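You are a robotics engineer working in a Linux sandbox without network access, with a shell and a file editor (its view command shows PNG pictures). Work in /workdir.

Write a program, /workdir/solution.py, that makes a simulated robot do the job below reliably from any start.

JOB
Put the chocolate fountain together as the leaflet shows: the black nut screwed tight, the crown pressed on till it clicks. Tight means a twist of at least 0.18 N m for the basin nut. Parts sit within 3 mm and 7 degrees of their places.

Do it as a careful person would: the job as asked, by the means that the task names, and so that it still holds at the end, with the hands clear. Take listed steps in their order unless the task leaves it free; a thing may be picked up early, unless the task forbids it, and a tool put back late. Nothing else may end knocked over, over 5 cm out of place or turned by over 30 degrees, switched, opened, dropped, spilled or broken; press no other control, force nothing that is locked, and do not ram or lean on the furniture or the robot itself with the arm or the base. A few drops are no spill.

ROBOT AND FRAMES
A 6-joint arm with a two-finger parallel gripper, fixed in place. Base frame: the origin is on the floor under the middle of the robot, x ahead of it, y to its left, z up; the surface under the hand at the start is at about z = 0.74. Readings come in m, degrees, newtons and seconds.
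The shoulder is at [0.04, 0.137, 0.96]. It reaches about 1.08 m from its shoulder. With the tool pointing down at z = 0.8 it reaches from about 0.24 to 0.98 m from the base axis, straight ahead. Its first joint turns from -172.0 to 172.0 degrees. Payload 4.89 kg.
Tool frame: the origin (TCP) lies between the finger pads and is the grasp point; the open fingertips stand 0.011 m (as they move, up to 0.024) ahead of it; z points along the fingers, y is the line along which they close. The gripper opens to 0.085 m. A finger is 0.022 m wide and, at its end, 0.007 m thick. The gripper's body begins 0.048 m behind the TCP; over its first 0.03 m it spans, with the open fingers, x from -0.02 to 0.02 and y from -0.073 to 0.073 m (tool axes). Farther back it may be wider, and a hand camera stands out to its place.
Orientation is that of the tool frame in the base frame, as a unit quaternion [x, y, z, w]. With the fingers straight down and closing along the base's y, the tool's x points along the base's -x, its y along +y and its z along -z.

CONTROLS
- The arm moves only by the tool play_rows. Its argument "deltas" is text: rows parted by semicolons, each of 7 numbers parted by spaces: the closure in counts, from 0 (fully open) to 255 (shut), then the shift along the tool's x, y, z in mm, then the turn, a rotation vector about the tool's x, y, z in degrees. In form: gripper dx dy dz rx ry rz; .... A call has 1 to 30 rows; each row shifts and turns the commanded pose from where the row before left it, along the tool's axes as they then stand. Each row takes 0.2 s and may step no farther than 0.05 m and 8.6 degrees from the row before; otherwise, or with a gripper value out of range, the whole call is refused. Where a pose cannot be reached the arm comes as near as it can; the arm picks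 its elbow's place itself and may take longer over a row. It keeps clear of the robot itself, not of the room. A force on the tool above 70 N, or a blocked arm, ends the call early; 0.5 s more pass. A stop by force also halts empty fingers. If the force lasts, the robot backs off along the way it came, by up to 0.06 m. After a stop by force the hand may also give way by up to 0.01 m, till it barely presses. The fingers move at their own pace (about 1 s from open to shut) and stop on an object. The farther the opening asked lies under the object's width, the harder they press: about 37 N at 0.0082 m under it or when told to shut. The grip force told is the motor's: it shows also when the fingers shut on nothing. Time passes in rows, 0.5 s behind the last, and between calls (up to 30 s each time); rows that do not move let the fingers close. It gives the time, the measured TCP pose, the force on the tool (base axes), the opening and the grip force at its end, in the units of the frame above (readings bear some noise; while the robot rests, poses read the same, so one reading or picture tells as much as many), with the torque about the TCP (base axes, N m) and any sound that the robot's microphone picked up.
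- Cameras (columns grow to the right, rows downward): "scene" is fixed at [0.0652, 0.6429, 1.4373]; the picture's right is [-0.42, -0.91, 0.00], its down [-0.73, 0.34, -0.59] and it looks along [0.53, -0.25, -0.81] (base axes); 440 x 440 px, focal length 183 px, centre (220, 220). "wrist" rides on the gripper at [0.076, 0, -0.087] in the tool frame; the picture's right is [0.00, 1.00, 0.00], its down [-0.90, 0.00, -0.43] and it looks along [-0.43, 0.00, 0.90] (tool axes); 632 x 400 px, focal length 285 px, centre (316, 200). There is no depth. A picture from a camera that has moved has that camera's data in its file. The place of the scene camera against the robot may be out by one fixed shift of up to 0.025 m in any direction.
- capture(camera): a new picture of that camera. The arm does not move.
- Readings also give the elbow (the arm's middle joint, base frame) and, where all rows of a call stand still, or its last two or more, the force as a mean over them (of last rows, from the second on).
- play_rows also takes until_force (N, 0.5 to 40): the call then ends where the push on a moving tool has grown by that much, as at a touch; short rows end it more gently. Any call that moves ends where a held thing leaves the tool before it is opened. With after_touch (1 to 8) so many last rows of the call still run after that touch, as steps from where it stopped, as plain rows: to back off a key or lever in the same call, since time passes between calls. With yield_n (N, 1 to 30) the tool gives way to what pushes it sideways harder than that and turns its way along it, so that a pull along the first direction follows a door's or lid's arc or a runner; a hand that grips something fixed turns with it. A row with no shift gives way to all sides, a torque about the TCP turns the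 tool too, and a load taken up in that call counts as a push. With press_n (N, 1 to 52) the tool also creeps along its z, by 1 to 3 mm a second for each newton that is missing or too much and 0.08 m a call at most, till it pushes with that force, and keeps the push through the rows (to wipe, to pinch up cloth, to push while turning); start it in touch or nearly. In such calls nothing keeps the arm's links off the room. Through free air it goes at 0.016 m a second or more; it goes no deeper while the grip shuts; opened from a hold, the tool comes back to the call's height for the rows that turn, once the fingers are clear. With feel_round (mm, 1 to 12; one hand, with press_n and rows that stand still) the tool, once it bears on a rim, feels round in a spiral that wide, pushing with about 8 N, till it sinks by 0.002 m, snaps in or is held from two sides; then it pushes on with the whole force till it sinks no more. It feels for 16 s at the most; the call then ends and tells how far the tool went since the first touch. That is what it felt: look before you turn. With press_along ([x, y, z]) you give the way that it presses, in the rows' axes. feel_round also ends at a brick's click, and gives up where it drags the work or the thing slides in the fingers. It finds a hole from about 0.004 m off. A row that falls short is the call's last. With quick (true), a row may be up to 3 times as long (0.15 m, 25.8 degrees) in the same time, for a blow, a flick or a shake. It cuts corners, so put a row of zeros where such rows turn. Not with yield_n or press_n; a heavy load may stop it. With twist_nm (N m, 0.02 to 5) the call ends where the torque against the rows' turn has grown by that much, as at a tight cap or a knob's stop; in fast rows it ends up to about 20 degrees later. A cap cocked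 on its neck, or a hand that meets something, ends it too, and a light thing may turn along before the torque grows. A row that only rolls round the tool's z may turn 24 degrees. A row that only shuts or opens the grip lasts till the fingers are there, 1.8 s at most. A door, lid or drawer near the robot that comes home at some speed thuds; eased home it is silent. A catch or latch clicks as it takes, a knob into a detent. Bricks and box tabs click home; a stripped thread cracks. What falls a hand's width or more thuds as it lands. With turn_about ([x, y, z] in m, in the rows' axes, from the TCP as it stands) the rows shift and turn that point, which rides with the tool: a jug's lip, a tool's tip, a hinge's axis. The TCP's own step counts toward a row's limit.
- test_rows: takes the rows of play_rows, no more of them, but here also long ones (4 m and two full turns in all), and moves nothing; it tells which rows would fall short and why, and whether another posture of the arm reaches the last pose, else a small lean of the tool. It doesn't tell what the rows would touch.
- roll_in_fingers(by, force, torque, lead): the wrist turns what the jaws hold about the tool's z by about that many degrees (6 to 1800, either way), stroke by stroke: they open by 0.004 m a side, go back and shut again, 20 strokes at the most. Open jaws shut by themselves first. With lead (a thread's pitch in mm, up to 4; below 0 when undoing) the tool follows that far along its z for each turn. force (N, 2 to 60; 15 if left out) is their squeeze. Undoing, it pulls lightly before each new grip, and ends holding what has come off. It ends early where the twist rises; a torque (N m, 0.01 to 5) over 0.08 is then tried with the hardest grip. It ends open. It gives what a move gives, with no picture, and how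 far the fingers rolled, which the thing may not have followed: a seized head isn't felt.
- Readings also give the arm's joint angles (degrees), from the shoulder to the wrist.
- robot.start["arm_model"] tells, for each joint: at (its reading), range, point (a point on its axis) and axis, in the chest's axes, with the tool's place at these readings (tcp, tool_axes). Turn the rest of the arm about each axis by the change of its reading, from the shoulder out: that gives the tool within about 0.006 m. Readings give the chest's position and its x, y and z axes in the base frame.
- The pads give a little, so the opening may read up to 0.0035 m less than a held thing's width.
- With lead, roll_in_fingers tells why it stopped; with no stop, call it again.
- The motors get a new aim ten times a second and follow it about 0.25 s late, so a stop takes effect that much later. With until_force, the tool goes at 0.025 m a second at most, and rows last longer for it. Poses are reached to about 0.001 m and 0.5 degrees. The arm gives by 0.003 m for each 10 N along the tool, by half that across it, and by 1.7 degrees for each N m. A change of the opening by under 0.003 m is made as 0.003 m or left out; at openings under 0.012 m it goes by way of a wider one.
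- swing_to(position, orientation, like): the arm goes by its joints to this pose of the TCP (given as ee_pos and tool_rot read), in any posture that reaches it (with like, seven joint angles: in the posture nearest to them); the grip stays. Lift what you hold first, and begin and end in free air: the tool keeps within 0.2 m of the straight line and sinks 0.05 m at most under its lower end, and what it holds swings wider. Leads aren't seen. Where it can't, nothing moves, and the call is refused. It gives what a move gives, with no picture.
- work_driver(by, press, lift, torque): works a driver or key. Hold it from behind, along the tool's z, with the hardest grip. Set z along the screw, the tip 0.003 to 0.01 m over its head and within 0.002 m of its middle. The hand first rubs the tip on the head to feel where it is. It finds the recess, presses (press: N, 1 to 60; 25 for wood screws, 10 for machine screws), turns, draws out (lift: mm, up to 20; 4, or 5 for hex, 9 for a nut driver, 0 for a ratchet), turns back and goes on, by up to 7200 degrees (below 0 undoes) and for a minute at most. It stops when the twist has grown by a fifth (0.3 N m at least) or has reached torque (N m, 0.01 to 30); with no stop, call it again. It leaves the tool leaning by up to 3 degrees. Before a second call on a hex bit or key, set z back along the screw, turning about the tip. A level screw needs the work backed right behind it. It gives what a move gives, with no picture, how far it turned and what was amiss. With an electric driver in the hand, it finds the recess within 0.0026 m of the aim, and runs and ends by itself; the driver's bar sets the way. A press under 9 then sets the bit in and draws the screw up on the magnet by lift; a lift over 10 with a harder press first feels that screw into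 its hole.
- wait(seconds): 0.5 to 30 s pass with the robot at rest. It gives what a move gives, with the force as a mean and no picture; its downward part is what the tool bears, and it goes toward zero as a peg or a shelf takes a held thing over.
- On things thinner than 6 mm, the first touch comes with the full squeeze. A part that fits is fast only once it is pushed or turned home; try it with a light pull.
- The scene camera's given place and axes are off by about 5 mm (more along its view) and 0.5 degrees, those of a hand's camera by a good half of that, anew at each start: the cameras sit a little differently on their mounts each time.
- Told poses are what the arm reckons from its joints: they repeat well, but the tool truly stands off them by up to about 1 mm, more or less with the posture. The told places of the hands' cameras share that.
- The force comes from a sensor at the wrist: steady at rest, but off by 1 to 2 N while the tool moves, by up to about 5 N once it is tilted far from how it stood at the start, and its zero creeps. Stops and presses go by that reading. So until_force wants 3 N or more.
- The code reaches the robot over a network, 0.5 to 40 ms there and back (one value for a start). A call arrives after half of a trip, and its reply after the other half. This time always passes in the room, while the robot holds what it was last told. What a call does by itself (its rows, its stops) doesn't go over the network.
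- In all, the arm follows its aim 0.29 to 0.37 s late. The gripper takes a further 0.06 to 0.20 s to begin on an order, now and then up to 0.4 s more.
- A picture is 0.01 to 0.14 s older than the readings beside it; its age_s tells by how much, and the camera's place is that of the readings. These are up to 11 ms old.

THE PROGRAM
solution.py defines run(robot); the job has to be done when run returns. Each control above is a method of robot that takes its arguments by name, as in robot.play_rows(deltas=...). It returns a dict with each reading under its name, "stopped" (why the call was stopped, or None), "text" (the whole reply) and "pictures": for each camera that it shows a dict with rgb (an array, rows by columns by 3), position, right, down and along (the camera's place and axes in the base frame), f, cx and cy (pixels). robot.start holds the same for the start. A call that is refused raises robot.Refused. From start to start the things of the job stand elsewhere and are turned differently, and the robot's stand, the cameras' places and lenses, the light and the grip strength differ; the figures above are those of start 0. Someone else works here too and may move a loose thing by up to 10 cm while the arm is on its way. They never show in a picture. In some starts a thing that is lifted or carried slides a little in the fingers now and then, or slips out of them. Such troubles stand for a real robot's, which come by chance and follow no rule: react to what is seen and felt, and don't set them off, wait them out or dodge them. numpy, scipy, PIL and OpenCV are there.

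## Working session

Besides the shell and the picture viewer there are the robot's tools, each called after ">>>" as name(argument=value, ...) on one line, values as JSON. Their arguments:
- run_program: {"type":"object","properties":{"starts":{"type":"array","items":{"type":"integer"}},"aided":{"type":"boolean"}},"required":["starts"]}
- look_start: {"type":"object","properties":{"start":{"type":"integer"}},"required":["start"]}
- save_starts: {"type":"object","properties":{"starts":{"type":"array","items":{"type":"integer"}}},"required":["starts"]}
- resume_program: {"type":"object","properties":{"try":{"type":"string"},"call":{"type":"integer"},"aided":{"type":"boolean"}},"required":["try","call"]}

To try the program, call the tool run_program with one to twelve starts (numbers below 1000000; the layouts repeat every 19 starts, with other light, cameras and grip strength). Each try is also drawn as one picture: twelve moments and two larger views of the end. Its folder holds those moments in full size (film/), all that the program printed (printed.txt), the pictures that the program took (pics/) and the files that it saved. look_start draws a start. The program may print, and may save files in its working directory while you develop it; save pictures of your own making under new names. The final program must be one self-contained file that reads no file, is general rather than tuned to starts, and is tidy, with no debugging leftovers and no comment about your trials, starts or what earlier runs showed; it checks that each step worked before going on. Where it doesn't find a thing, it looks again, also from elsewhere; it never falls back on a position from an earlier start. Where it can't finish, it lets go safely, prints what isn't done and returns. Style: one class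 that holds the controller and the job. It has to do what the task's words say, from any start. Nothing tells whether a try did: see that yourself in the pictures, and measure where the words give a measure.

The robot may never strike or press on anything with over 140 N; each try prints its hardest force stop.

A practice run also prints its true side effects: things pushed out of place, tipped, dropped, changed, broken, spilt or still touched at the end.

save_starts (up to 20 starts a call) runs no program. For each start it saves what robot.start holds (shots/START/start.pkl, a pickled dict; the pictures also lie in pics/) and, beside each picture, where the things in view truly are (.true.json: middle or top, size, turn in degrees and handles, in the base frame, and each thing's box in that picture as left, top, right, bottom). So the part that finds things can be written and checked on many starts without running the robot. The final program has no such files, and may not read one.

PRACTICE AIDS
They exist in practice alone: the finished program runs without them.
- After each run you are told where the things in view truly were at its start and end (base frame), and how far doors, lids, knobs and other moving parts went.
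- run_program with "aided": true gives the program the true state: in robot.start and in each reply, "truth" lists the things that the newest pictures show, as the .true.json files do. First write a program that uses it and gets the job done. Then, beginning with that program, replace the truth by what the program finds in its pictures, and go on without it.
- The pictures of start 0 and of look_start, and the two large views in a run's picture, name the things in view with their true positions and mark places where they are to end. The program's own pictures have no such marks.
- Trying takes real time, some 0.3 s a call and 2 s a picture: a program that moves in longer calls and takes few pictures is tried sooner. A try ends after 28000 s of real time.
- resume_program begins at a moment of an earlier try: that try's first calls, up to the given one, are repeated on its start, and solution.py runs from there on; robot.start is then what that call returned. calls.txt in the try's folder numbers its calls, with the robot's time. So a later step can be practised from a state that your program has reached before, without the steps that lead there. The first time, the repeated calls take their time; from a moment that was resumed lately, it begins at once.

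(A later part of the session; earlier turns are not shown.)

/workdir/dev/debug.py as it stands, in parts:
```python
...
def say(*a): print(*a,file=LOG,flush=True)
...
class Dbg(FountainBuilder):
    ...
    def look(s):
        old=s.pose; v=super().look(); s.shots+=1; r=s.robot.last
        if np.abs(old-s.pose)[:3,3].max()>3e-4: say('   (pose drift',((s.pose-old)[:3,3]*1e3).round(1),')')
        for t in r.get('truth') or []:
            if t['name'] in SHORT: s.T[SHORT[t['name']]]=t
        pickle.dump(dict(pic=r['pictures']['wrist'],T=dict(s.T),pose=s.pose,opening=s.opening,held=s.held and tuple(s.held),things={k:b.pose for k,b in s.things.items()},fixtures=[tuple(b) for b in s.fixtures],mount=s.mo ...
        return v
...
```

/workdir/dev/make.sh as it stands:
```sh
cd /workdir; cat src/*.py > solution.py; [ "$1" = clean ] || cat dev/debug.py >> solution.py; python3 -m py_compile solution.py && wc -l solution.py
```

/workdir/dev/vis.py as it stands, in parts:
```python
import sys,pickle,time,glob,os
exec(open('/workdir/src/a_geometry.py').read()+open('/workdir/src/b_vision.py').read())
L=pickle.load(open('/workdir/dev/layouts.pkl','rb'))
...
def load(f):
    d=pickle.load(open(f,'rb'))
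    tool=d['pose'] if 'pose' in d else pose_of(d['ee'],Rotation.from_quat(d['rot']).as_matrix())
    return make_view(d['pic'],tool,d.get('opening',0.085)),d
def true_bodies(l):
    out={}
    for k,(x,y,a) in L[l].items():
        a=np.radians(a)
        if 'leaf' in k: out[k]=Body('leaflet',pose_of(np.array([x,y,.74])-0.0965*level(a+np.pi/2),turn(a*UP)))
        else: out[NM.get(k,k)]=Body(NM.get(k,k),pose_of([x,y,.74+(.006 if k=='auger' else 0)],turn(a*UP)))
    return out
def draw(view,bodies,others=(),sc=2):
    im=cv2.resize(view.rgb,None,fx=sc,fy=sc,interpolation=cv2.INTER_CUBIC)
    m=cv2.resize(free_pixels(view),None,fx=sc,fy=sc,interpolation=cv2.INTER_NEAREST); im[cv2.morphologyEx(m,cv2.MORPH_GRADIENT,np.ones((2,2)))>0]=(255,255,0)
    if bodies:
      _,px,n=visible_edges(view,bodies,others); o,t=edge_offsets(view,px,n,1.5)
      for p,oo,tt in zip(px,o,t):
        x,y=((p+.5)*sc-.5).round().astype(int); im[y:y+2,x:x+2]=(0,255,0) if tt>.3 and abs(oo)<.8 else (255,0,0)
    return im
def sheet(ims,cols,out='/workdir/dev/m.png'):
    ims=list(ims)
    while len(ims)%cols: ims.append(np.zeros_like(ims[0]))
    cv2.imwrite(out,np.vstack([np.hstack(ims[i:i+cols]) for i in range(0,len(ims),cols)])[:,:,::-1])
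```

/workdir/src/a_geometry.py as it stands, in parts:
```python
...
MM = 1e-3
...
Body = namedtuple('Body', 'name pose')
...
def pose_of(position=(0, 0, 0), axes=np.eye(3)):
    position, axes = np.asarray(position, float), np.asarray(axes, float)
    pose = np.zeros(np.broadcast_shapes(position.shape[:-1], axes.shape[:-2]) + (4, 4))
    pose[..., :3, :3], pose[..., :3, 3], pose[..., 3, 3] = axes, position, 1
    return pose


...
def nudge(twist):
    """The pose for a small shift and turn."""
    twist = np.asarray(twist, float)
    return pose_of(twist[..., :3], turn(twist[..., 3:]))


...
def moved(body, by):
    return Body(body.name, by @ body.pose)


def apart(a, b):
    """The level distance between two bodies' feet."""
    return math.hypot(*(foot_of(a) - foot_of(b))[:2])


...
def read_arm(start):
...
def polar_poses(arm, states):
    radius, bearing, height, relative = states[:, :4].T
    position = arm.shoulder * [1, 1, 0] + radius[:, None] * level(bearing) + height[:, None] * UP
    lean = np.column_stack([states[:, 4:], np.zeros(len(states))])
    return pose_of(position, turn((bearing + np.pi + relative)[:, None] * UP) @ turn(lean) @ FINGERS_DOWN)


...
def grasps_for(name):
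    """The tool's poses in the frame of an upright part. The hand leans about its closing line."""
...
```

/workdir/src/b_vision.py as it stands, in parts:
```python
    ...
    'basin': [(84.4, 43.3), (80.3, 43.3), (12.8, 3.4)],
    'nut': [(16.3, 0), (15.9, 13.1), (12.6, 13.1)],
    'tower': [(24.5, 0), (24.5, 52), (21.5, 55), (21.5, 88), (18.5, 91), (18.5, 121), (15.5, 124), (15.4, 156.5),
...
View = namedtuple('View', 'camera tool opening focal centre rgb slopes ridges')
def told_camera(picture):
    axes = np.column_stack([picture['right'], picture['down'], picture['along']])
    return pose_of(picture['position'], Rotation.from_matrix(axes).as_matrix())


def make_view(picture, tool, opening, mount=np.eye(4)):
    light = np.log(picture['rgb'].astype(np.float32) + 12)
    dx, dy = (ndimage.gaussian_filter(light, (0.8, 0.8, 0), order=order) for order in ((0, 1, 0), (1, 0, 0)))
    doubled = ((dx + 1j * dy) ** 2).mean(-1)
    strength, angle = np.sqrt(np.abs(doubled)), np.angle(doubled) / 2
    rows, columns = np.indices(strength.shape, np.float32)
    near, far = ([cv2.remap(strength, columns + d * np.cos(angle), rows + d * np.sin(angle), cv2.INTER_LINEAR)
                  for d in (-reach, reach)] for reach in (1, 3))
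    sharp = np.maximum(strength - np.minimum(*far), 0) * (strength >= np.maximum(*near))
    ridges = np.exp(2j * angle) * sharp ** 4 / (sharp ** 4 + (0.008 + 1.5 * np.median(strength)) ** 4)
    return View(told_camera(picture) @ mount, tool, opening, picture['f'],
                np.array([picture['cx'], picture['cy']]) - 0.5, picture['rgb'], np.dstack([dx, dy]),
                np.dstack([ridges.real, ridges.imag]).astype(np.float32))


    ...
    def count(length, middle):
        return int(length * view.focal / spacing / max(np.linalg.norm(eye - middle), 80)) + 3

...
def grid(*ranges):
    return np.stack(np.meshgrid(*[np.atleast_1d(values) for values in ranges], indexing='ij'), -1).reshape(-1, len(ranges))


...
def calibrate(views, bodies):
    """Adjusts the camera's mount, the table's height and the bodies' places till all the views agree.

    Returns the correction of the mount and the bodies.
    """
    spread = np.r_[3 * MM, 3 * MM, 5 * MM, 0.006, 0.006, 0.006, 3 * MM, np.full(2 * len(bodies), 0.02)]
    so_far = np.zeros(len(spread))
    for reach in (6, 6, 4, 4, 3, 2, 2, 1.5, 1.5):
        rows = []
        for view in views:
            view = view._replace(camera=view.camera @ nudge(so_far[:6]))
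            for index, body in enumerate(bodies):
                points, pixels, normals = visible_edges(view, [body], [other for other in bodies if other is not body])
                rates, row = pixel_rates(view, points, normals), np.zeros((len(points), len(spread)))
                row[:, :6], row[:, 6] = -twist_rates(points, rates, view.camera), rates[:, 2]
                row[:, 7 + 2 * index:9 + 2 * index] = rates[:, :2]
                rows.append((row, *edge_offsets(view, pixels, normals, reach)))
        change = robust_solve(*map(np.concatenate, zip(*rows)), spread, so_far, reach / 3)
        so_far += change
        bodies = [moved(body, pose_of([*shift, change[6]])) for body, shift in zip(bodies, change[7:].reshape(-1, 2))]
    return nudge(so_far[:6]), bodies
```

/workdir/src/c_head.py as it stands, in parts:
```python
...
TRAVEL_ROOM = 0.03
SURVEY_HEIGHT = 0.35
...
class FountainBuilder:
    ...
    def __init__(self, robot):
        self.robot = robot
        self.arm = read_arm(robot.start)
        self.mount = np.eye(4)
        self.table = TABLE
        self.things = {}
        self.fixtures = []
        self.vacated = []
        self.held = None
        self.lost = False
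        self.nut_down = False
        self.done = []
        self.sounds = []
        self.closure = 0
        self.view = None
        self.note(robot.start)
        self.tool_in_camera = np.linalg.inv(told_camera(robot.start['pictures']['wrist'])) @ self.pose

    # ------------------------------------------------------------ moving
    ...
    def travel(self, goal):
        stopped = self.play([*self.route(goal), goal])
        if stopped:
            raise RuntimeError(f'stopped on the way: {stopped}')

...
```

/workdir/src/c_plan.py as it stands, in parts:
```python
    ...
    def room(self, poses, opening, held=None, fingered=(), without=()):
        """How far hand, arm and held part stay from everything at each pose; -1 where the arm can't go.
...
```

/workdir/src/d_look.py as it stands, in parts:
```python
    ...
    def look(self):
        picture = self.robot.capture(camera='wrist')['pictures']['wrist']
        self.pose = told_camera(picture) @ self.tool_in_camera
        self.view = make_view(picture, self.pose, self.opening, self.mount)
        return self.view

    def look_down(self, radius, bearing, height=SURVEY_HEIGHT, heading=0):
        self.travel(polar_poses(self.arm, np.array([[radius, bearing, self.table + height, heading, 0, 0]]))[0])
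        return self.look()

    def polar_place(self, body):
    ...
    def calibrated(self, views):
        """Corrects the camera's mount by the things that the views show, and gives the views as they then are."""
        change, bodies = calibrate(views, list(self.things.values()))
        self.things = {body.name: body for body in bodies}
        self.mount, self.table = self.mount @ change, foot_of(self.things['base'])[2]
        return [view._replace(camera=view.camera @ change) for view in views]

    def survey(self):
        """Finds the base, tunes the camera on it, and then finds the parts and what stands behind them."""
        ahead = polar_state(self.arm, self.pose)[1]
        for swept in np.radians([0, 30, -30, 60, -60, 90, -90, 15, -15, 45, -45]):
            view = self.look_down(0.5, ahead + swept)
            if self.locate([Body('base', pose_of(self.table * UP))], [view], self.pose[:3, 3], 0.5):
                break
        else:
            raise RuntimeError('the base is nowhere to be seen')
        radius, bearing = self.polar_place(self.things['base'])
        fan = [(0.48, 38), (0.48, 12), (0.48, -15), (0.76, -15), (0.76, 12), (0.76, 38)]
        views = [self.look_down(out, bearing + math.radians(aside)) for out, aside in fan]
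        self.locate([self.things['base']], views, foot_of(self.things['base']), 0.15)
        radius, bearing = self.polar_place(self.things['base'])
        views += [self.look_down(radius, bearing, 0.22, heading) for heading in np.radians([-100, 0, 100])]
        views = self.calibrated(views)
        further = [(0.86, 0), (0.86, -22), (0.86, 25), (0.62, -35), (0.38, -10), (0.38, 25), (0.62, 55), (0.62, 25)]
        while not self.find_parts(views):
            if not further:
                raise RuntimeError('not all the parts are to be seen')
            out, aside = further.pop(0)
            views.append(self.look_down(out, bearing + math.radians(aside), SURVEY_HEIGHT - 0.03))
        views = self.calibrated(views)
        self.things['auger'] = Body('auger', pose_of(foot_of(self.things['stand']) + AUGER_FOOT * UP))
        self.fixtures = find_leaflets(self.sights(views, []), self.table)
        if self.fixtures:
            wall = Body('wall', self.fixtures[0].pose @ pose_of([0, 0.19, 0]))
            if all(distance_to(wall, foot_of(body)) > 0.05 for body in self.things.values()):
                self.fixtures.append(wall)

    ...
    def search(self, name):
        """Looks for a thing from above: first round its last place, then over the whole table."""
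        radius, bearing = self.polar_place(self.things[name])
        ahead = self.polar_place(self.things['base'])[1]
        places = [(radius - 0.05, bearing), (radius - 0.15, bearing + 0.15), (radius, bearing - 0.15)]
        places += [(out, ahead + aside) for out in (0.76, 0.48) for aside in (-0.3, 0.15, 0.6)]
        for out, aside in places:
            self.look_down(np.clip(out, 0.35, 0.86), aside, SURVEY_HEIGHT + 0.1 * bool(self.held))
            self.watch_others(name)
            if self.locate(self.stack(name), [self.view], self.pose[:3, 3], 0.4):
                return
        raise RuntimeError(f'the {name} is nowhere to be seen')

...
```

```bash
cd /workdir && ls runs/015_start4 | head -80; cat runs/015_start4/log.txt | cut -c1-220 | head -120
```

```text
calls.txt
film
film.png
log.txt
p001.pkl
p002.pkl
p003.pkl
p004.pkl
p005.pkl
p006.pkl
p007.pkl
p008.pkl
p009.pkl
p010.pkl
p011.pkl
p012.pkl
p013.pkl
p014.pkl
p015.pkl
p016.pkl
p017.pkl
p018.pkl
p019.pkl
p020.pkl
p021.pkl
p022.pkl
p023.pkl
p024.pkl
p025.pkl
p026.pkl
p027.pkl
p028.pkl
p029.pkl
p030.pkl
p031.pkl
p032.pkl
pics
printed.txt
solution.py
   (pose drift [-0.9  0.1  0.2] )
   (pose drift [-1.4 -0.2  0.1] )
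   (pose drift [-1.3  0.3 -0. ] )
   (pose drift [-0.6  0.1  0.1] )
   (pose drift [-0.7  0.   0.3] )
   (pose drift [-1.   0.1  0.1] )
   (pose drift [-1.7 -0.1  0.1] )
   (pose drift [ 0.5 -1.1  0.1] )
   (pose drift [-1.   0.5 -0.1] )
   (pose drift [-2.1 -1.6  0.1] )
survey p10 mount [1.5 1.7 0.8] table 0.7400 fixtures 4 bas[-0.6 -1.1  0.7] bas[-0.6 -1.9  0.4] lar[-1.  -0.9 -0.2] tow[-1.  -1.6 -0.4] med[-0.9 -1.6  0.3] sta[-1.2 -1.6 -0. ] cro[-0.7 -1.2  0. ] sma[-1.3 -1.3  0.4] nut[-
install basin c20 t35
  pick basin c20 t35
    choose_grasp lean -0 
   (pose drift [-1.   0.   0.2] )
    whereabouts p11 basin there 0.87/377 err[-0.7 -1.9  0.6]  
   (pose drift [-1.3  0.3 -0.1] )
    whereabouts p12 basin there 0.87/380 err[-0.7 -1.8  0.5]  
   (pose drift [-1.5 -0.1 -0.3] )
    whereabouts p13 basin there 0.84/312 err[-0.8 -1.8  0.4]  
  put_on basin c31 t78
   (pose drift [-0.8  0.1 -0.2] )
    whereabouts p14 base there 0.79/291 err[-0.4 -0.8  1.6] | held rel[ 78.3 -41.3  33.5] err[-0.9 -1.5  0.1] tilt 1/1 
   (pose drift [-0.7  0.  -0. ] )
    whereabouts p15 base there 0.62/96 err[ 0.1 -1.3 -0.3] | held rel[-0.4  0.9 39.5] err[-1.3 -1.5  0.2] tilt 0/0 
    lower basin c35 t86
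        ! c37 stopped in row 12: the force on the tool changed by as much as was ask  F [0.6, 0.3, 0.3] Tz -0.02 gap 0.0046
   (pose drift [-0.6 -0.   0.1] )
      whereabouts p16 base there 0.73/122 err[-0.4 -1.2  0.5] | held rel[-1.1 -1.  -0.4] err[-1.4 -1.2 -0.9] tilt 1/1 
     -> True
   -> True
   (pose drift [-0.7  0.3 -0.3] )
    whereabouts p17 base there 0.79/453 err[-1.1 -1.8  0.4]  
  measure_seat basin True 0.85/366 lost False err[-1.2 -1.   0.4] tilt 0/0 
install nut c42 t95
  pick nut c42 t95
    choose_grasp lean -0 
   (pose drift [-2.  -1.9 -0. ] )
    whereabouts p18 nut there 0.73/123 err[-1.2 -1.   0.6]  
   (pose drift [-1.9 -2.2  0. ] )
    whereabouts p19 nut there 0.66/124 err[-1.2 -1.2  0.6]  
   (pose drift [-1.4 -1.9  0.2] )
    whereabouts p20 nut there 0.70/157 err[-1.  -1.   0.7]  
  put_on nut c53 t114
   (pose drift [-0.5  0.2 -0. ] )
      measure_grip 0.39 
    whereabouts p21 base there 0.81/479 err[-0.8 -1.8  0.4] | held rel[-6.8 -2.8 30.3] err[-6.4 -0.1  3.4] tilt 13/0 
   (pose drift [-0.6  0.2  0.2] )
      measure_grip 0.40 
    whereabouts p22 base there 0.85/528 err[-1.  -1.9  0.5] | held rel[-0.4 -0.2 28.7] err[-6.5 -0.3  3. ] tilt 1/13 
    lower nut c57 t121
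        ! c59 stopped in row 3: the force on the tool changed by as much as was aske  F [0.0, -0.2, 1.8] Tz 0.03 gap 0.0336
   (pose drift [-0.5  0.2  0.4] )
        measure_grip 0.40 
      whereabouts p23 base there 0.80/528 err[-1.1 -2.   0.6] | held rel[-1.8 -2.2 17.6] err[-8.9 -1.4  4.9] tilt 12/3 
        ! c62 stopped in row 4: the force on the tool changed by as much as was aske  F [-0.4, -0.2, -0.5] Tz 0.03 gap 0.0336
   (pose drift [-0.7  0.5  0.3] )
        locate large tier False  
      whereabouts p24 base there 0.80/558 err[-1.2 -1.8  0.3] | held rel[-2.9 -2.9 21.4] err[-11.9  -4.7   6.5] tilt 3/5 
        ! c65 stopped in row 3: the force on the tool changed by as much as was aske  F [-0.5, -0.2, -0.2] Tz 0.02 gap 0.0336
   (pose drift [-0.7  0.1  0.3] )
      whereabouts p25 base there 0.79/587 err[-0.9 -1.9  0.6] | held rel[-1.7 -1.6 20.5] err[-10.9  -4.3   5.9] tilt 8/4 
        ! c69 stopped in row 4: the force on the tool changed by as much as was aske  F [-0.8, 0.3, 0.4] Tz 0.0 gap 0.0336
   (pose drift [-0.7  0.2  0.6] )
      whereabouts p26 base there 0.79/646 err[-1.  -1.8  0.7] | held rel[-0.7 -1.3 16.5] err[-11.6  -4.7   3.8] tilt 12/10 
     -> False
   (pose drift [-0.8  0.3  0.7] )
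    whereabouts p27 base there 0.80/738 err[-1.1 -2.   0.6] | held rel[ 0.4  0.5 28.9] err[-10.7  -4.6   1.4] tilt 1/3 
   (pose drift [-0.9  0.1  0.6] )
    whereabouts p28 base there 0.79/744 err[-1.1 -2.1  0.6] | held rel[11.   5.3 25.8] err[-0.2  0.   0.3] tilt 1/3 
    lower nut c76 t141
        ! c78 stopped in row 5: the force on the tool changed by as much as was aske  F [0.1, 2.2, 0.4] Tz 0.0 gap 0.0336
   (pose drift [-0.7  0.1  0.6] )
      whereabouts p29 base there 0.61/637 err[-1.2 -2.   0.6] | held rel[ 0.4  0.3 10.7] err[0.1 0.1 0.1] tilt 1/3 
        ! c81 stopped in row 5: the force on the tool changed by as much as was aske  F [-0.8, 0.4, -0.8] Tz -0.03 gap 0.0336
   (pose drift [-0.6 -0.   0.6] )
      whereabouts p30 base there 0.60/640 err[-0.9 -1.9  0.6] | held rel[-0.2  0.7 11. ] err[-0.1  0.5  0.4] tilt 1/3 
        ! c84 stopped in row 5: the force on the tool changed by as much as was aske  F [-0.5, 0.7, -0.2] Tz -0.02 gap 0.0336
   (pose drift [-0.9 -0.1  0.8] )
      whereabouts p31 base there 0.62/634 err[-0.9 -2.   0.6] | held rel[ 0.3  1.  10.5] err[ 0.2 -0.2 -0.1] tilt 1/3 
        ! c87 stopped in row 5: the force on the tool changed by as much as was aske  F [-1.4, 0.1, -0.8] Tz -0.05 gap 0.0336
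   (pose drift [-0.8 -0.   0.6] )
      whereabouts p32 base there 0.63/629 err[-1.  -2.   0.8] | held rel[ 0.7  1.1 10.2] err[-0.3 -0.1 -0.2] tilt 1/3 
     -> False
   -> False
  set_down c90 t157
    EXC set_down RuntimeError('no place to set the nut down')
  put_on nut c90 t157
   -> False
  set_down c90 t157
    EXC set_down RuntimeError('no place to set the nut down')
  put_on nut c90 t157
   -> False
  set_down c90 t157
    EXC set_down RuntimeError('no place to set the nut down')
  put_on nut c90 t157
   -> False
  set_down c90 t157
    EXC set_down RuntimeError('no place to set the nut down')
  put_on nut c90 t157
   -> False
  set_down c90 t157
    EXC set_down RuntimeError('no place to set the nut down')
  put_on nut c90 t157
   -> False
  set_down c90 t157
    EXC set_down RuntimeError('no place to set the nut down')
  EXC install RuntimeError('the nut would not go on')
withdraw c90 t157
  set_down c90 t157
    EXC set_down RuntimeError('no place to set the nut down')
END c90 t157 ['basin']
```

```bash
cd /workdir && cat runs/015_start0/log.txt | cut -c1-220 | head -80
```

```text
   (pose drift [ 0.5 -0.1 -0. ] )
   (pose drift [1.1 0.4 0.1] )
   (pose drift [0.8 0.3 0. ] )
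   (pose drift [ 0.6 -0.   0.2] )
   (pose drift [ 0.5  0.1 -0.1] )
   (pose drift [0.8 0.1 0. ] )
   (pose drift [ 0.9  0.4 -0. ] )
   (pose drift [-0.6  0.7 -0.2] )
   (pose drift [0.5 0.3 0.1] )
   (pose drift [ 1.   1.7 -0.1] )
survey p10 mount [ 0.8 -0.6  1.4] table 0.7416 fixtures 3 bas[0.1 0.9 2.3] bas[-0.3  0.7  2.1] lar[0.9 0.9 1.6] tow[-0.4  1.6  1.3] med[0.6 1.7 2. ] sta[0.7 1.9 1.7] cro[0.1 0.7 1.7] sma[0.5 1.7 2.2] nut[0.4 0.8 2.1] aug
install basin c20 t36
  pick basin c20 t36
    choose_grasp lean -0 
   (pose drift [ 0.7  0.4 -0.2] )
    whereabouts p11 basin there 0.80/388 err[0.  0.9 1.9]  
   (pose drift [0.7 0.2 0.1] )
    whereabouts p12 basin there 0.78/386 err[0.1 0.8 2. ]  
    whereabouts p13 basin there 0.82/324 err[-0.1  0.5  2. ]  
  put_on basin c31 t75
   (pose drift [ 0.4  0.2 -0.1] )
    whereabouts p14 base there 0.78/277 err[0.  0.8 2.4] | held rel[-1.4 81.7 39.3] err[-0.3  0.7  1.7] tilt 2/2 
   (pose drift [ 0.3 -0.1  0.1] )
    whereabouts p15 base there 0.59/79 err[0.2 0.7 2.2] | held rel[-0.1  0.2 37.7] err[-0.3  0.7  1.9] tilt 0/0 
    lower basin c35 t82
        ! c37 stopped in row 11: the force on the tool changed by as much as was ask  F [0.4, -0.1, -1.3] Tz 0.02 gap 0.006
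      whereabouts p16 base there 0.71/118 err[-0.   0.6  2.1] | held rel[0.1 1.  0.6] err[-0.2  1.3  1.7] tilt 1/1 
     -> True
   -> True
   (pose drift [ 0.2 -0.3 -0.1] )
    whereabouts p17 base there 0.75/446 err[0.4 1.  2. ]  
  measure_seat basin True 0.76/367 lost False err[0. 1. 2.] tilt 0/0 
install nut c42 t92
  pick nut c42 t92
    choose_grasp lean 20 
   (pose drift [0.7 0.3 0. ] )
    whereabouts p18 nut there 0.75/134 err[-0.3 -0.   2. ]  
   (pose drift [ 0.9  0.1 -0.2] )
    whereabouts p19 nut there 0.76/134 err[-0.5 -0.2  2. ]  
   (pose drift [ 0.8  0.1 -0.2] )
      locate large tier False  
    whereabouts p20 nut there 0.79/159 err[-0.4 -0.2  1.9]  
  put_on nut c53 t108
      ! c54 stopped in row 4: the held thing left the tool; the commanded pose is   F [0.0, 0.3, 0.6] Tz -0.03 gap 0.0
    EXC put_on RuntimeError('the nut slipped out of the fingers')
  find_lost nut c54 t110
    search nut c56 t113
      EXC search RuntimeError('no free way for the arm')
    EXC find_lost RuntimeError('no free way for the arm')
  find_lost nut c56 t113
    search nut c58 t118
      EXC search RuntimeError('no free way for the arm')
    EXC find_lost RuntimeError('no free way for the arm')
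  find_lost nut c58 t118
    search nut c60 t122
      EXC search RuntimeError('no free way for the arm')
    EXC find_lost RuntimeError('no free way for the arm')
  find_lost nut c60 t122
    search nut c62 t126
      EXC search RuntimeError('no free way for the arm')
    EXC find_lost RuntimeError('no free way for the arm')
  find_lost nut c62 t126
    search nut c64 t131
      EXC search RuntimeError('no free way for the arm')
    EXC find_lost RuntimeError('no free way for the arm')
  EXC install RuntimeError('the nut would not go on')
withdraw c64 t131
END c65 t137 ['basin']
```

```bash
cd /workdir && export OMP_NUM_THREADS=1 && cat > dev/t9.py <<'E'
exec(open('/workdir/dev/vis.py').read())
run=sys.argv[1]; ims=[]
for n in sys.argv[2:]:
    d=pickle.load(open(f'/workdir/runs/{run}/p{int(n):03d}.pkl','rb'))
    v=make_view(d['pic'],d['pose'],d['opening'],d['mount'])
    b=[moved(Body(*d['held']),d['pose'])] if d['held'] else []
    others=[Body(k,p) for k,p in d['things'].items()]
    im=draw(v,b,others,sc=3)[300:1000,450:1450]
    raw=cv2.resize(v.rgb,None,fx=3,fy=3,interpolation=cv2.INTER_CUBIC)[300:1000,450:1450]
    ims+=[cv2.resize(raw,None,fx=.8,fy=.8,interpolation=cv2.INTER_AREA),cv2.resize(im,None,fx=.8,fy=.8,interpolation=cv2.INTER_AREA)]
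sheet(ims,2)
E
python3 dev/t9.py 015_start4 21 22 29
```

```text
(no output)
```

View /workdir/dev/m.png

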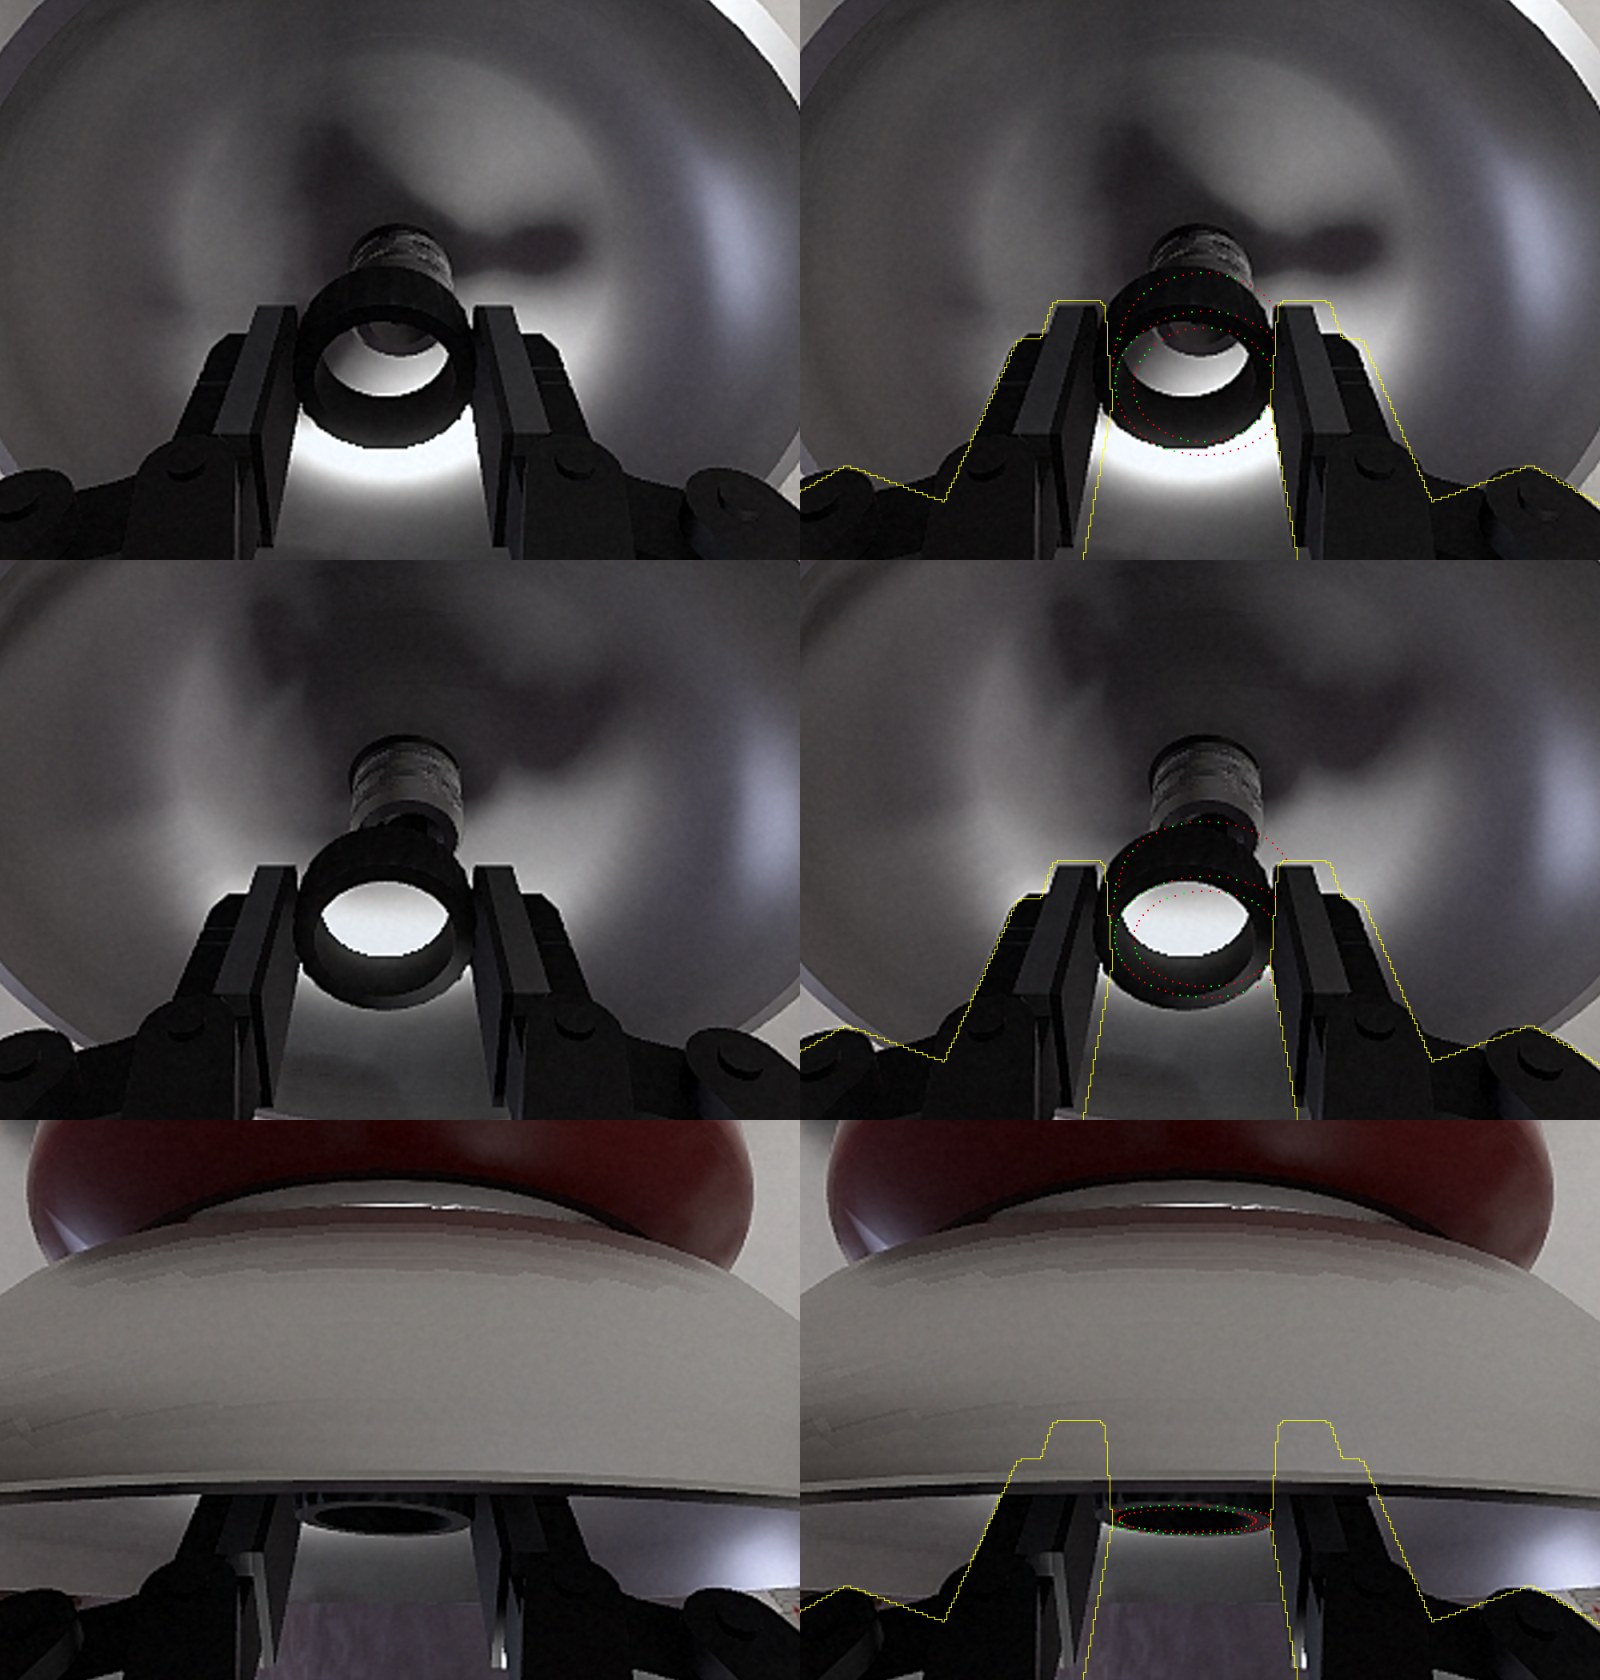

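```bash
cd /workdir && export OMP_NUM_THREADS=1 && ls runs | tr '\n' ' '; cat > dev/t10.py <<'E'
exec(open('/workdir/dev/vis.py').read())
np.set_printoptions(suppress=True,precision=2,linewidth=200)
for run in sorted(glob.glob('/workdir/runs/013*'))+sorted(glob.glob('/workdir/runs/010*'))[:3]:
    P=[];C=[]
    for f in sorted(glob.glob(run+'/*.pkl')):
        d=pickle.load(open(f,'rb'))
        if 'pic' not in d: continue
        tool=d['pose'] if 'pose' in d else pose_of(d['ee'],Rotation.from_quat(d['rot']).as_matrix())
        P.append(tool);C.append(told_camera(d['pic']))
    P=np.array(P);C=np.array(C)
    c0=np.linalg.inv(P[0])@C[0]
    def res(x,useD):
        D=nudge(x[6:]*useD)
        M=P@c0@nudge(x[:6])
        pos=M[:,:3,3]+D[:3,3]; R=D[:3,:3]@M[:,:3,:3]
        return np.c_[(pos-C[:,:3,3])*1e3,Rotation.from_matrix(R@C[:,:3,:3].transpose(0,2,1)).as_rotvec()*100].ravel()
    for useD in (0,1):
        r=optimize.least_squares(lambda x:np.r_[res(x,useD),x*1],np.zeros(12),x_scale=1e-3)
        e=res(r.x,useD).reshape(-1,6)
        print(run[-12:],len(P),useD,'rms',e.std(0),'max',np.abs(e).max(0),'D',r.x[6:]*1e3,'cam',(c0@nudge(r.x[:6]))[:3,3]*1e3)
E
python3 dev/t10.py
```

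```text
002_start0 003_start0 004_start13 005_start18 006_start18 007_start18 008_start18 009_start18 010_start19 010_start20 010_start21 010_start22 010_start23 010_start24 010_start25 010_start26 010_start27 010_start28 011_start29 011_start30 011_start31 011_start32 011_start33 011_start34 011_start35 011_start36 011_start37 012_start0 012_start1 012_start13 013_start0 013_start1 013_start13 013_start5 014_start0 014_start5 015_start0 015_start4 s/013_start0 9 0 rms [0.39 0.18 0.1  0.04 0.09 0.09] max [0.69 0.44 0.28 0.07 0.16 0.18] D [0. 0. 0. 0. 0. 0.] cam [ 75.52   0.58 -86.71]
s/013_start0 9 1 rms [0.11 0.16 0.1  0.04 0.08 0.09] max [0.17 0.28 0.23 0.07 0.15 0.19] D [ 0.18  0.3   1.39 -0.64 -0.24  0.12] cam [ 75.98   0.17 -85.49]
s/013_start1 53 0 rms [0.37 0.39 0.25 0.08 0.08 0.07] max [1.25 1.45 0.62 0.2  0.28 0.18] D [0. 0. 0. 0. 0. 0.] cam [ 75.72   1.11 -86.61]
s/013_start1 53 1 rms [0.18 0.15 0.17 0.07 0.08 0.07] max [0.48 0.4  0.43 0.18 0.26 0.17] D [ 0.96  0.98  0.34 -0.08 -1.29  0.38] cam [ 76.4    0.01 -86.65]
/013_start13 35 0 rms [0.26 0.31 0.21 0.08 0.09 0.1 ] max [0.89 0.78 0.46 0.19 0.23 0.27] D [0. 0. 0. 0. 0. 0.] cam [ 75.91  -0.84 -86.88]
/013_start13 35 1 rms [0.2  0.17 0.14 0.06 0.08 0.09] max [0.42 0.44 0.37 0.15 0.18 0.24] D [ 0.95 -0.17  0.09  0.61  1.26  1.27] cam [ 76.3   -0.05 -86.87]
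s/013_start5 52 0 rms [0.23 0.28 0.31 0.08 0.1  0.08] max [0.9  0.7  0.87 0.19 0.27 0.25] D [0. 0. 0. 0. 0. 0.] cam [ 75.47  -0.55 -86.83]
s/013_start5 52 1 rms [0.16 0.14 0.18 0.07 0.08 0.07] max [0.45 0.36 0.38 0.2  0.18 0.17] D [1.02 0.36 0.1  1.84 0.25 0.46] cam [ 76.34  -0.05 -86.78]
/010_start19 10 0 rms [ 80.71 263.33 119.21  13.79  35.42  47.78] max [155.79 873.6  357.78  50.09 111.69 143.35] D [0. 0. 0. 0. 0. 0.] cam [ 108.54   93.61 -126.39]
/010_start19 10 1 rms [ 88.82 240.79 119.2   12.91  36.08  46.31] max [207.67 658.73 357.6   27.72 102.77 138.89] D [   70.85  -158.96 17604.62    16.56  -259.38  1920.4 ] cam [   31.16   160.86 17478.19]
/010_start20 10 0 rms [178.08 236.25  74.61  41.65  16.39  16.44] max [626.46 717.24 224.23 131.42  59.41  49.29] D [0. 0. 0. 0. 0. 0.] cam [  -8.6    62.6  -111.44]
/010_start20 10 1 rms [179.84 199.49  74.38  38.7   17.75  16.28] max [483.23 483.72 223.14 108.3   38.3   48.49] D [ -167.12     6.92 24242.76   261.5   -263.34 -2620.08] cam [  -95.72    26.94 24131.13]
/010_start21 10 0 rms [155.7   62.99 117.49  12.89  17.79   2.08] max [519.95 147.85 352.44  36.32  60.72   6.21] D [0. 0. 0. 0. 0. 0.] cam [  18.36   16.94 -126.18]
/010_start21 10 1 rms [133.05  77.4  117.43  12.18  16.87   2.32] max [374.32 143.31 352.3   28.92  47.11   6.79] D [  -122.09    -23.45 -14656.52     59.33   -130.57   -726.77] cam [    -6.46    -45.38 -14782.78]
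```

```bash
cd /workdir && export OMP_NUM_THREADS=1 && cat > dev/t11.py <<'E'
exec(open('/workdir/dev/vis.py').read())
np.set_printoptions(suppress=True,precision=3,linewidth=200)
for run,l in (('015_start4',4),('015_start0',0)):
    d=pickle.load(open(f'/workdir/runs/{run}/p012.pkl','rb'))
    for n,p in d['fixtures']: print(run,n,p[:3,3],np.degrees(np.arctan2(p[1,0],p[0,0])).round(1))
    for k,b in true_bodies(l).items():
        if 'leaf' in k: print('  true',b.pose[:3,3],np.degrees(np.arctan2(b.pose[1,0],b.pose[0,0])).round(1))
d=pickle.load(open(f'/workdir/runs/015_start4/p012.pkl','rb'))
ims=[]
for i in range(1,11):
    e=pickle.load(open(f'/workdir/runs/015_start4/p{i:03d}.pkl','rb'))
    v=make_view(e['pic'],e['pose'],e['opening'],d['mount'])
    ims.append(draw(v,[Body(*b) for b in d['fixtures'] if b[0]=='leaflet'],sc=1))
sheet(ims[1:],3)
E
python3 dev/t11.py; cat dev/t7.py
```

```text
015_start4 leaflet [0.535 0.797 0.74 ] 0.3
015_start4 leaflet [0.204 0.986 0.74 ] -0.0
015_start4 leaflet [-0.262  0.611  0.74 ] 0.5
015_start4 wall [0.534 0.987 0.74 ] 0.3
  true [0.533 0.792 0.74 ] 1.0
015_start0 leaflet [0.565 0.784 0.742] 0.9
015_start0 leaflet [-0.259  0.612  0.742] 0.2
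015_start0 wall [0.562 0.974 0.742] 0.9
  true [0.567 0.78  0.74 ] 2.0
  true [-0.26   0.612  0.74 ] 0.0
from t4 import *
def one(s):
    V=views(s); T=true_bodies(s%19); z=C[s][1][0][1][2,3]
    B=[Body(*b) for b in C[s][1]]; S=[(v,B) for v in V]; r=str(s)
    Ls=find_leaflets(S,z)
    for b in Ls:
        p,sh=borne_out(S,[b]); f=p[:,2]<z+MM
        g=grid(np.linspace(-.19,.19,60),np.linspace(.02,.28,40)); P=carried(b.pose,g[:,:1]*[1,0,0]+g[:,1:]*[0,.5,.866]); 
        tex=np.array([np.hypot(*sample(cv2.GaussianBlur(v.ridges,(0,0),1),project(v,P)).T) for v in V]); fr=np.array([sample(free_pixels(v),project(v,P)) for v in V])
        r+=' | %4d (%.2f %.2f %.0f) foot %.2f/%d side %.2f/%d tex %.3f'%(round(min(np.linalg.norm(foot_of(b)-foot_of(T[k])) for k in T if 'leaf' in k)*1e3),*foot_of(b)[:2],np.degrees(np.arctan2(b.pose[1,0],b.pose[0,0])),sh[f].mean(),f.sum(),sh[~f].mean(),(~f).sum(),(tex*fr).sum()/fr.sum())
    print(r,flush=True)
    if s in(24,31,19): sheet([draw(v,Ls,B,sc=1) for v in V[:6]],3,f'm{s}.png')
if __name__=='__main__':
    cv2.setNumThreads(1); Pool(2).map(one,range(19,38),1)
```

View /workdir/dev/m.png

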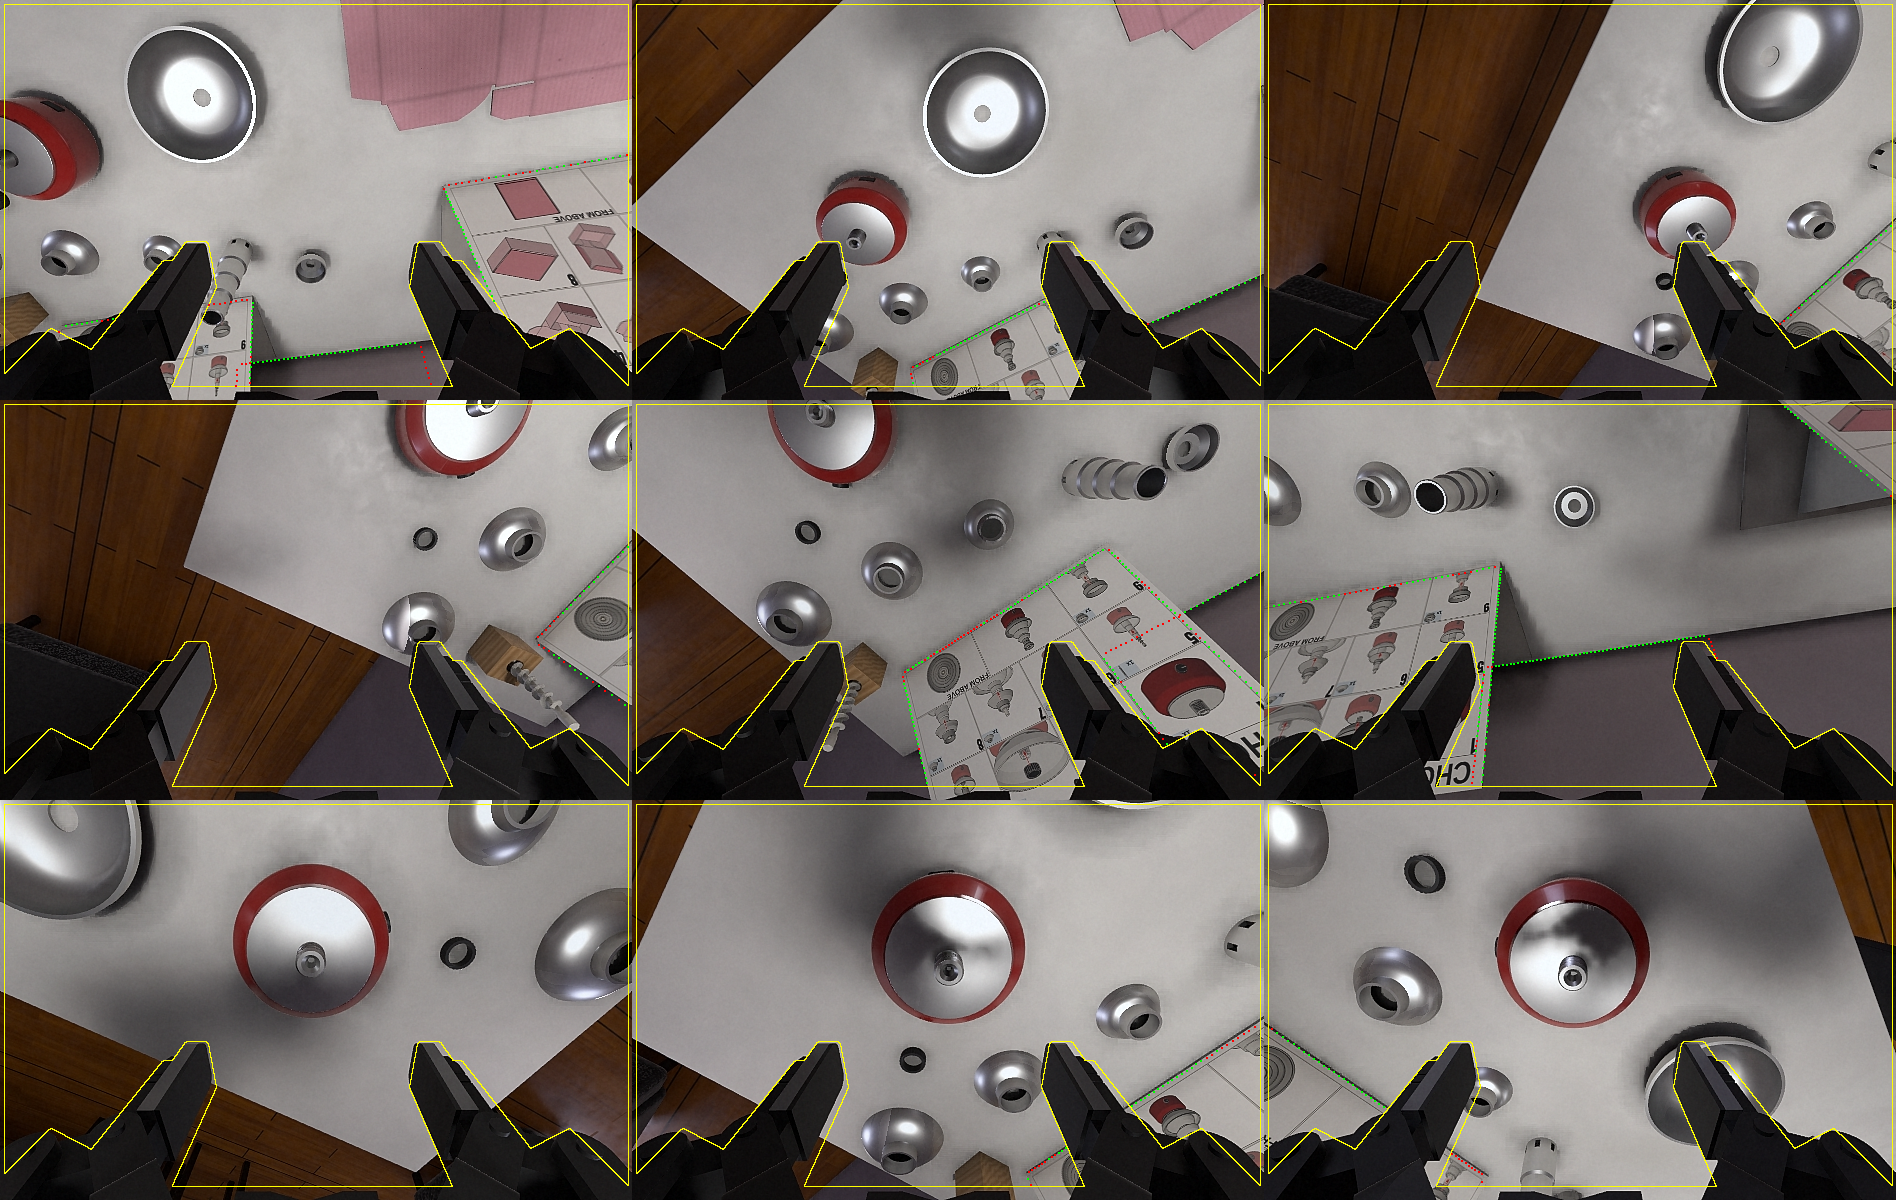

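```bash
cd /workdir && export OMP_NUM_THREADS=1 && python3 - <<'E'
import re
def sub(f,a,b,c=1):
    s=open(f).read(); assert s.count(a)>=1,(f,a); open(f,'w').write(s.replace(a,b,c))
sub('src/b_vision.py',"'nut': [(16.3, 0), (15.9, 13.1), (12.6, 13.1)],","'nut': [(16.3, 0), (12.6, 0), (15.9, 13.1), (12.6, 13.1)],")
sub('src/b_vision.py',"def make_view(picture, tool, opening, mount=np.eye(4)):","def make_view(picture, tool, opening, mount):")
sub('src/b_vision.py',"return View(told_camera(picture) @ mount, tool,","return View(tool @ mount, tool,")
sub('src/b_vision.py',"0.006, 0.006, 0.006, 3 * MM, np.full","0.006, 0.006, 0.006, 1.5 * MM, np.full")
sub('src/c_head.py',"        self.mount = np.eye(4)\n","")
sub('src/c_head.py',"        self.tool_in_camera = np.linalg.inv(told_camera(robot.start['pictures']['wrist'])) @ self.pose\n","        self.mount = np.linalg.inv(self.pose) @ told_camera(robot.start['pictures']['wrist'])\n")
sub('src/d_look.py',"        self.pose = told_camera(picture) @ self.tool_in_camera\n","")
sub('src/d_look.py','''    def look_down(self, radius, bearing, height=SURVEY_HEIGHT, heading=0):
        self.travel(polar_poses(self.arm, np.array([[radius, bearing, self.table + height, heading, 0, 0]]))[0])
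        return self.look()
''','''    def look_down(self, radius, bearing, height=SURVEY_HEIGHT, heading=0, lean=0):
        """Takes a view from this place, or from a nearer one where the arm can't go there."""
        radii = np.arange(max(radius, 0.31), 0.3, -0.02)
        poses = polar_poses(self.arm, grid(radii, bearing, self.table + height, heading, 0, lean))
        self.travel(poses[np.argmax(self.room(poses, self.opening, self.held) > TRAVEL_ROOM / 2)])
        return self.look()
''')
sub('src/d_look.py','''        views = self.calibrated(views)
        further''','''        views.append(self.look_down(radius - 0.2, bearing, 0.2, lean=math.radians(35)))
        views = self.calibrated(views)
        further''')
sub('src/d_look.py',"wall = Body('wall', self.fixtures[0].pose @ pose_of([0, 0.19, 0]))","nearest = min(self.fixtures, key=lambda leaflet: apart(leaflet, self.things['base']))\n            wall = Body('wall', nearest.pose @ pose_of([0, 0.19, 0]))")
sub('src/d_look.py',"places = [(radius - 0.05, bearing), (radius - 0.15, bearing + 0.15), (radius, bearing - 0.15)]","places = [(radius - 0.08, bearing), (radius - 0.18, bearing + 0.15), (radius, bearing - 0.15)]")
sub('src/d_look.py',"self.look_down(np.clip(out, 0.35, 0.86), aside,","self.look_down(out, aside,")
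sub('dev/debug.py',"        if np.abs(old-s.pose)[:3,3].max()>3e-4: say('   (pose drift',((s.pose-old)[:3,3]*1e3).round(1),')')\n","")
sub('dev/vis.py',"return make_view(d['pic'],tool,d.get('opening',0.085)),d","return make_view(d['pic'],tool,d.get('opening',0.085),d['mount'] if 'mount' in d else np.linalg.inv(tool)@told_camera(d['pic'])),d")
E
python3 - <<'E'
exec(open('/workdir/dev/vis.py').read())
arm=read_arm(pickle.load(open('/workdir/shots/0/start.pkl','rb')))
p=polar_poses(arm,grid(0.5,0,1,0,0,[0,0.6])); print(p.round(2))
print(grasps_for('nut')[3].pose.round(2))
E
```

```text
[[[-1.    0.    0.    0.56]
  [ 0.    1.    0.    0.  ]
  [ 0.    0.   -1.    1.  ]
  [ 0.    0.    0.    1.  ]]

 [[-0.83  0.    0.56  0.56]
  [ 0.    1.   -0.    0.  ]
  [-0.56  0.   -0.83  1.  ]
  [ 0.    0.    0.    1.  ]]]
[[ 0.87  0.   -0.5   0.01]
 [ 0.   -1.    0.    0.  ]
 [-0.5   0.   -0.87  0.03]
 [ 0.    0.    0.    1.  ]]
```

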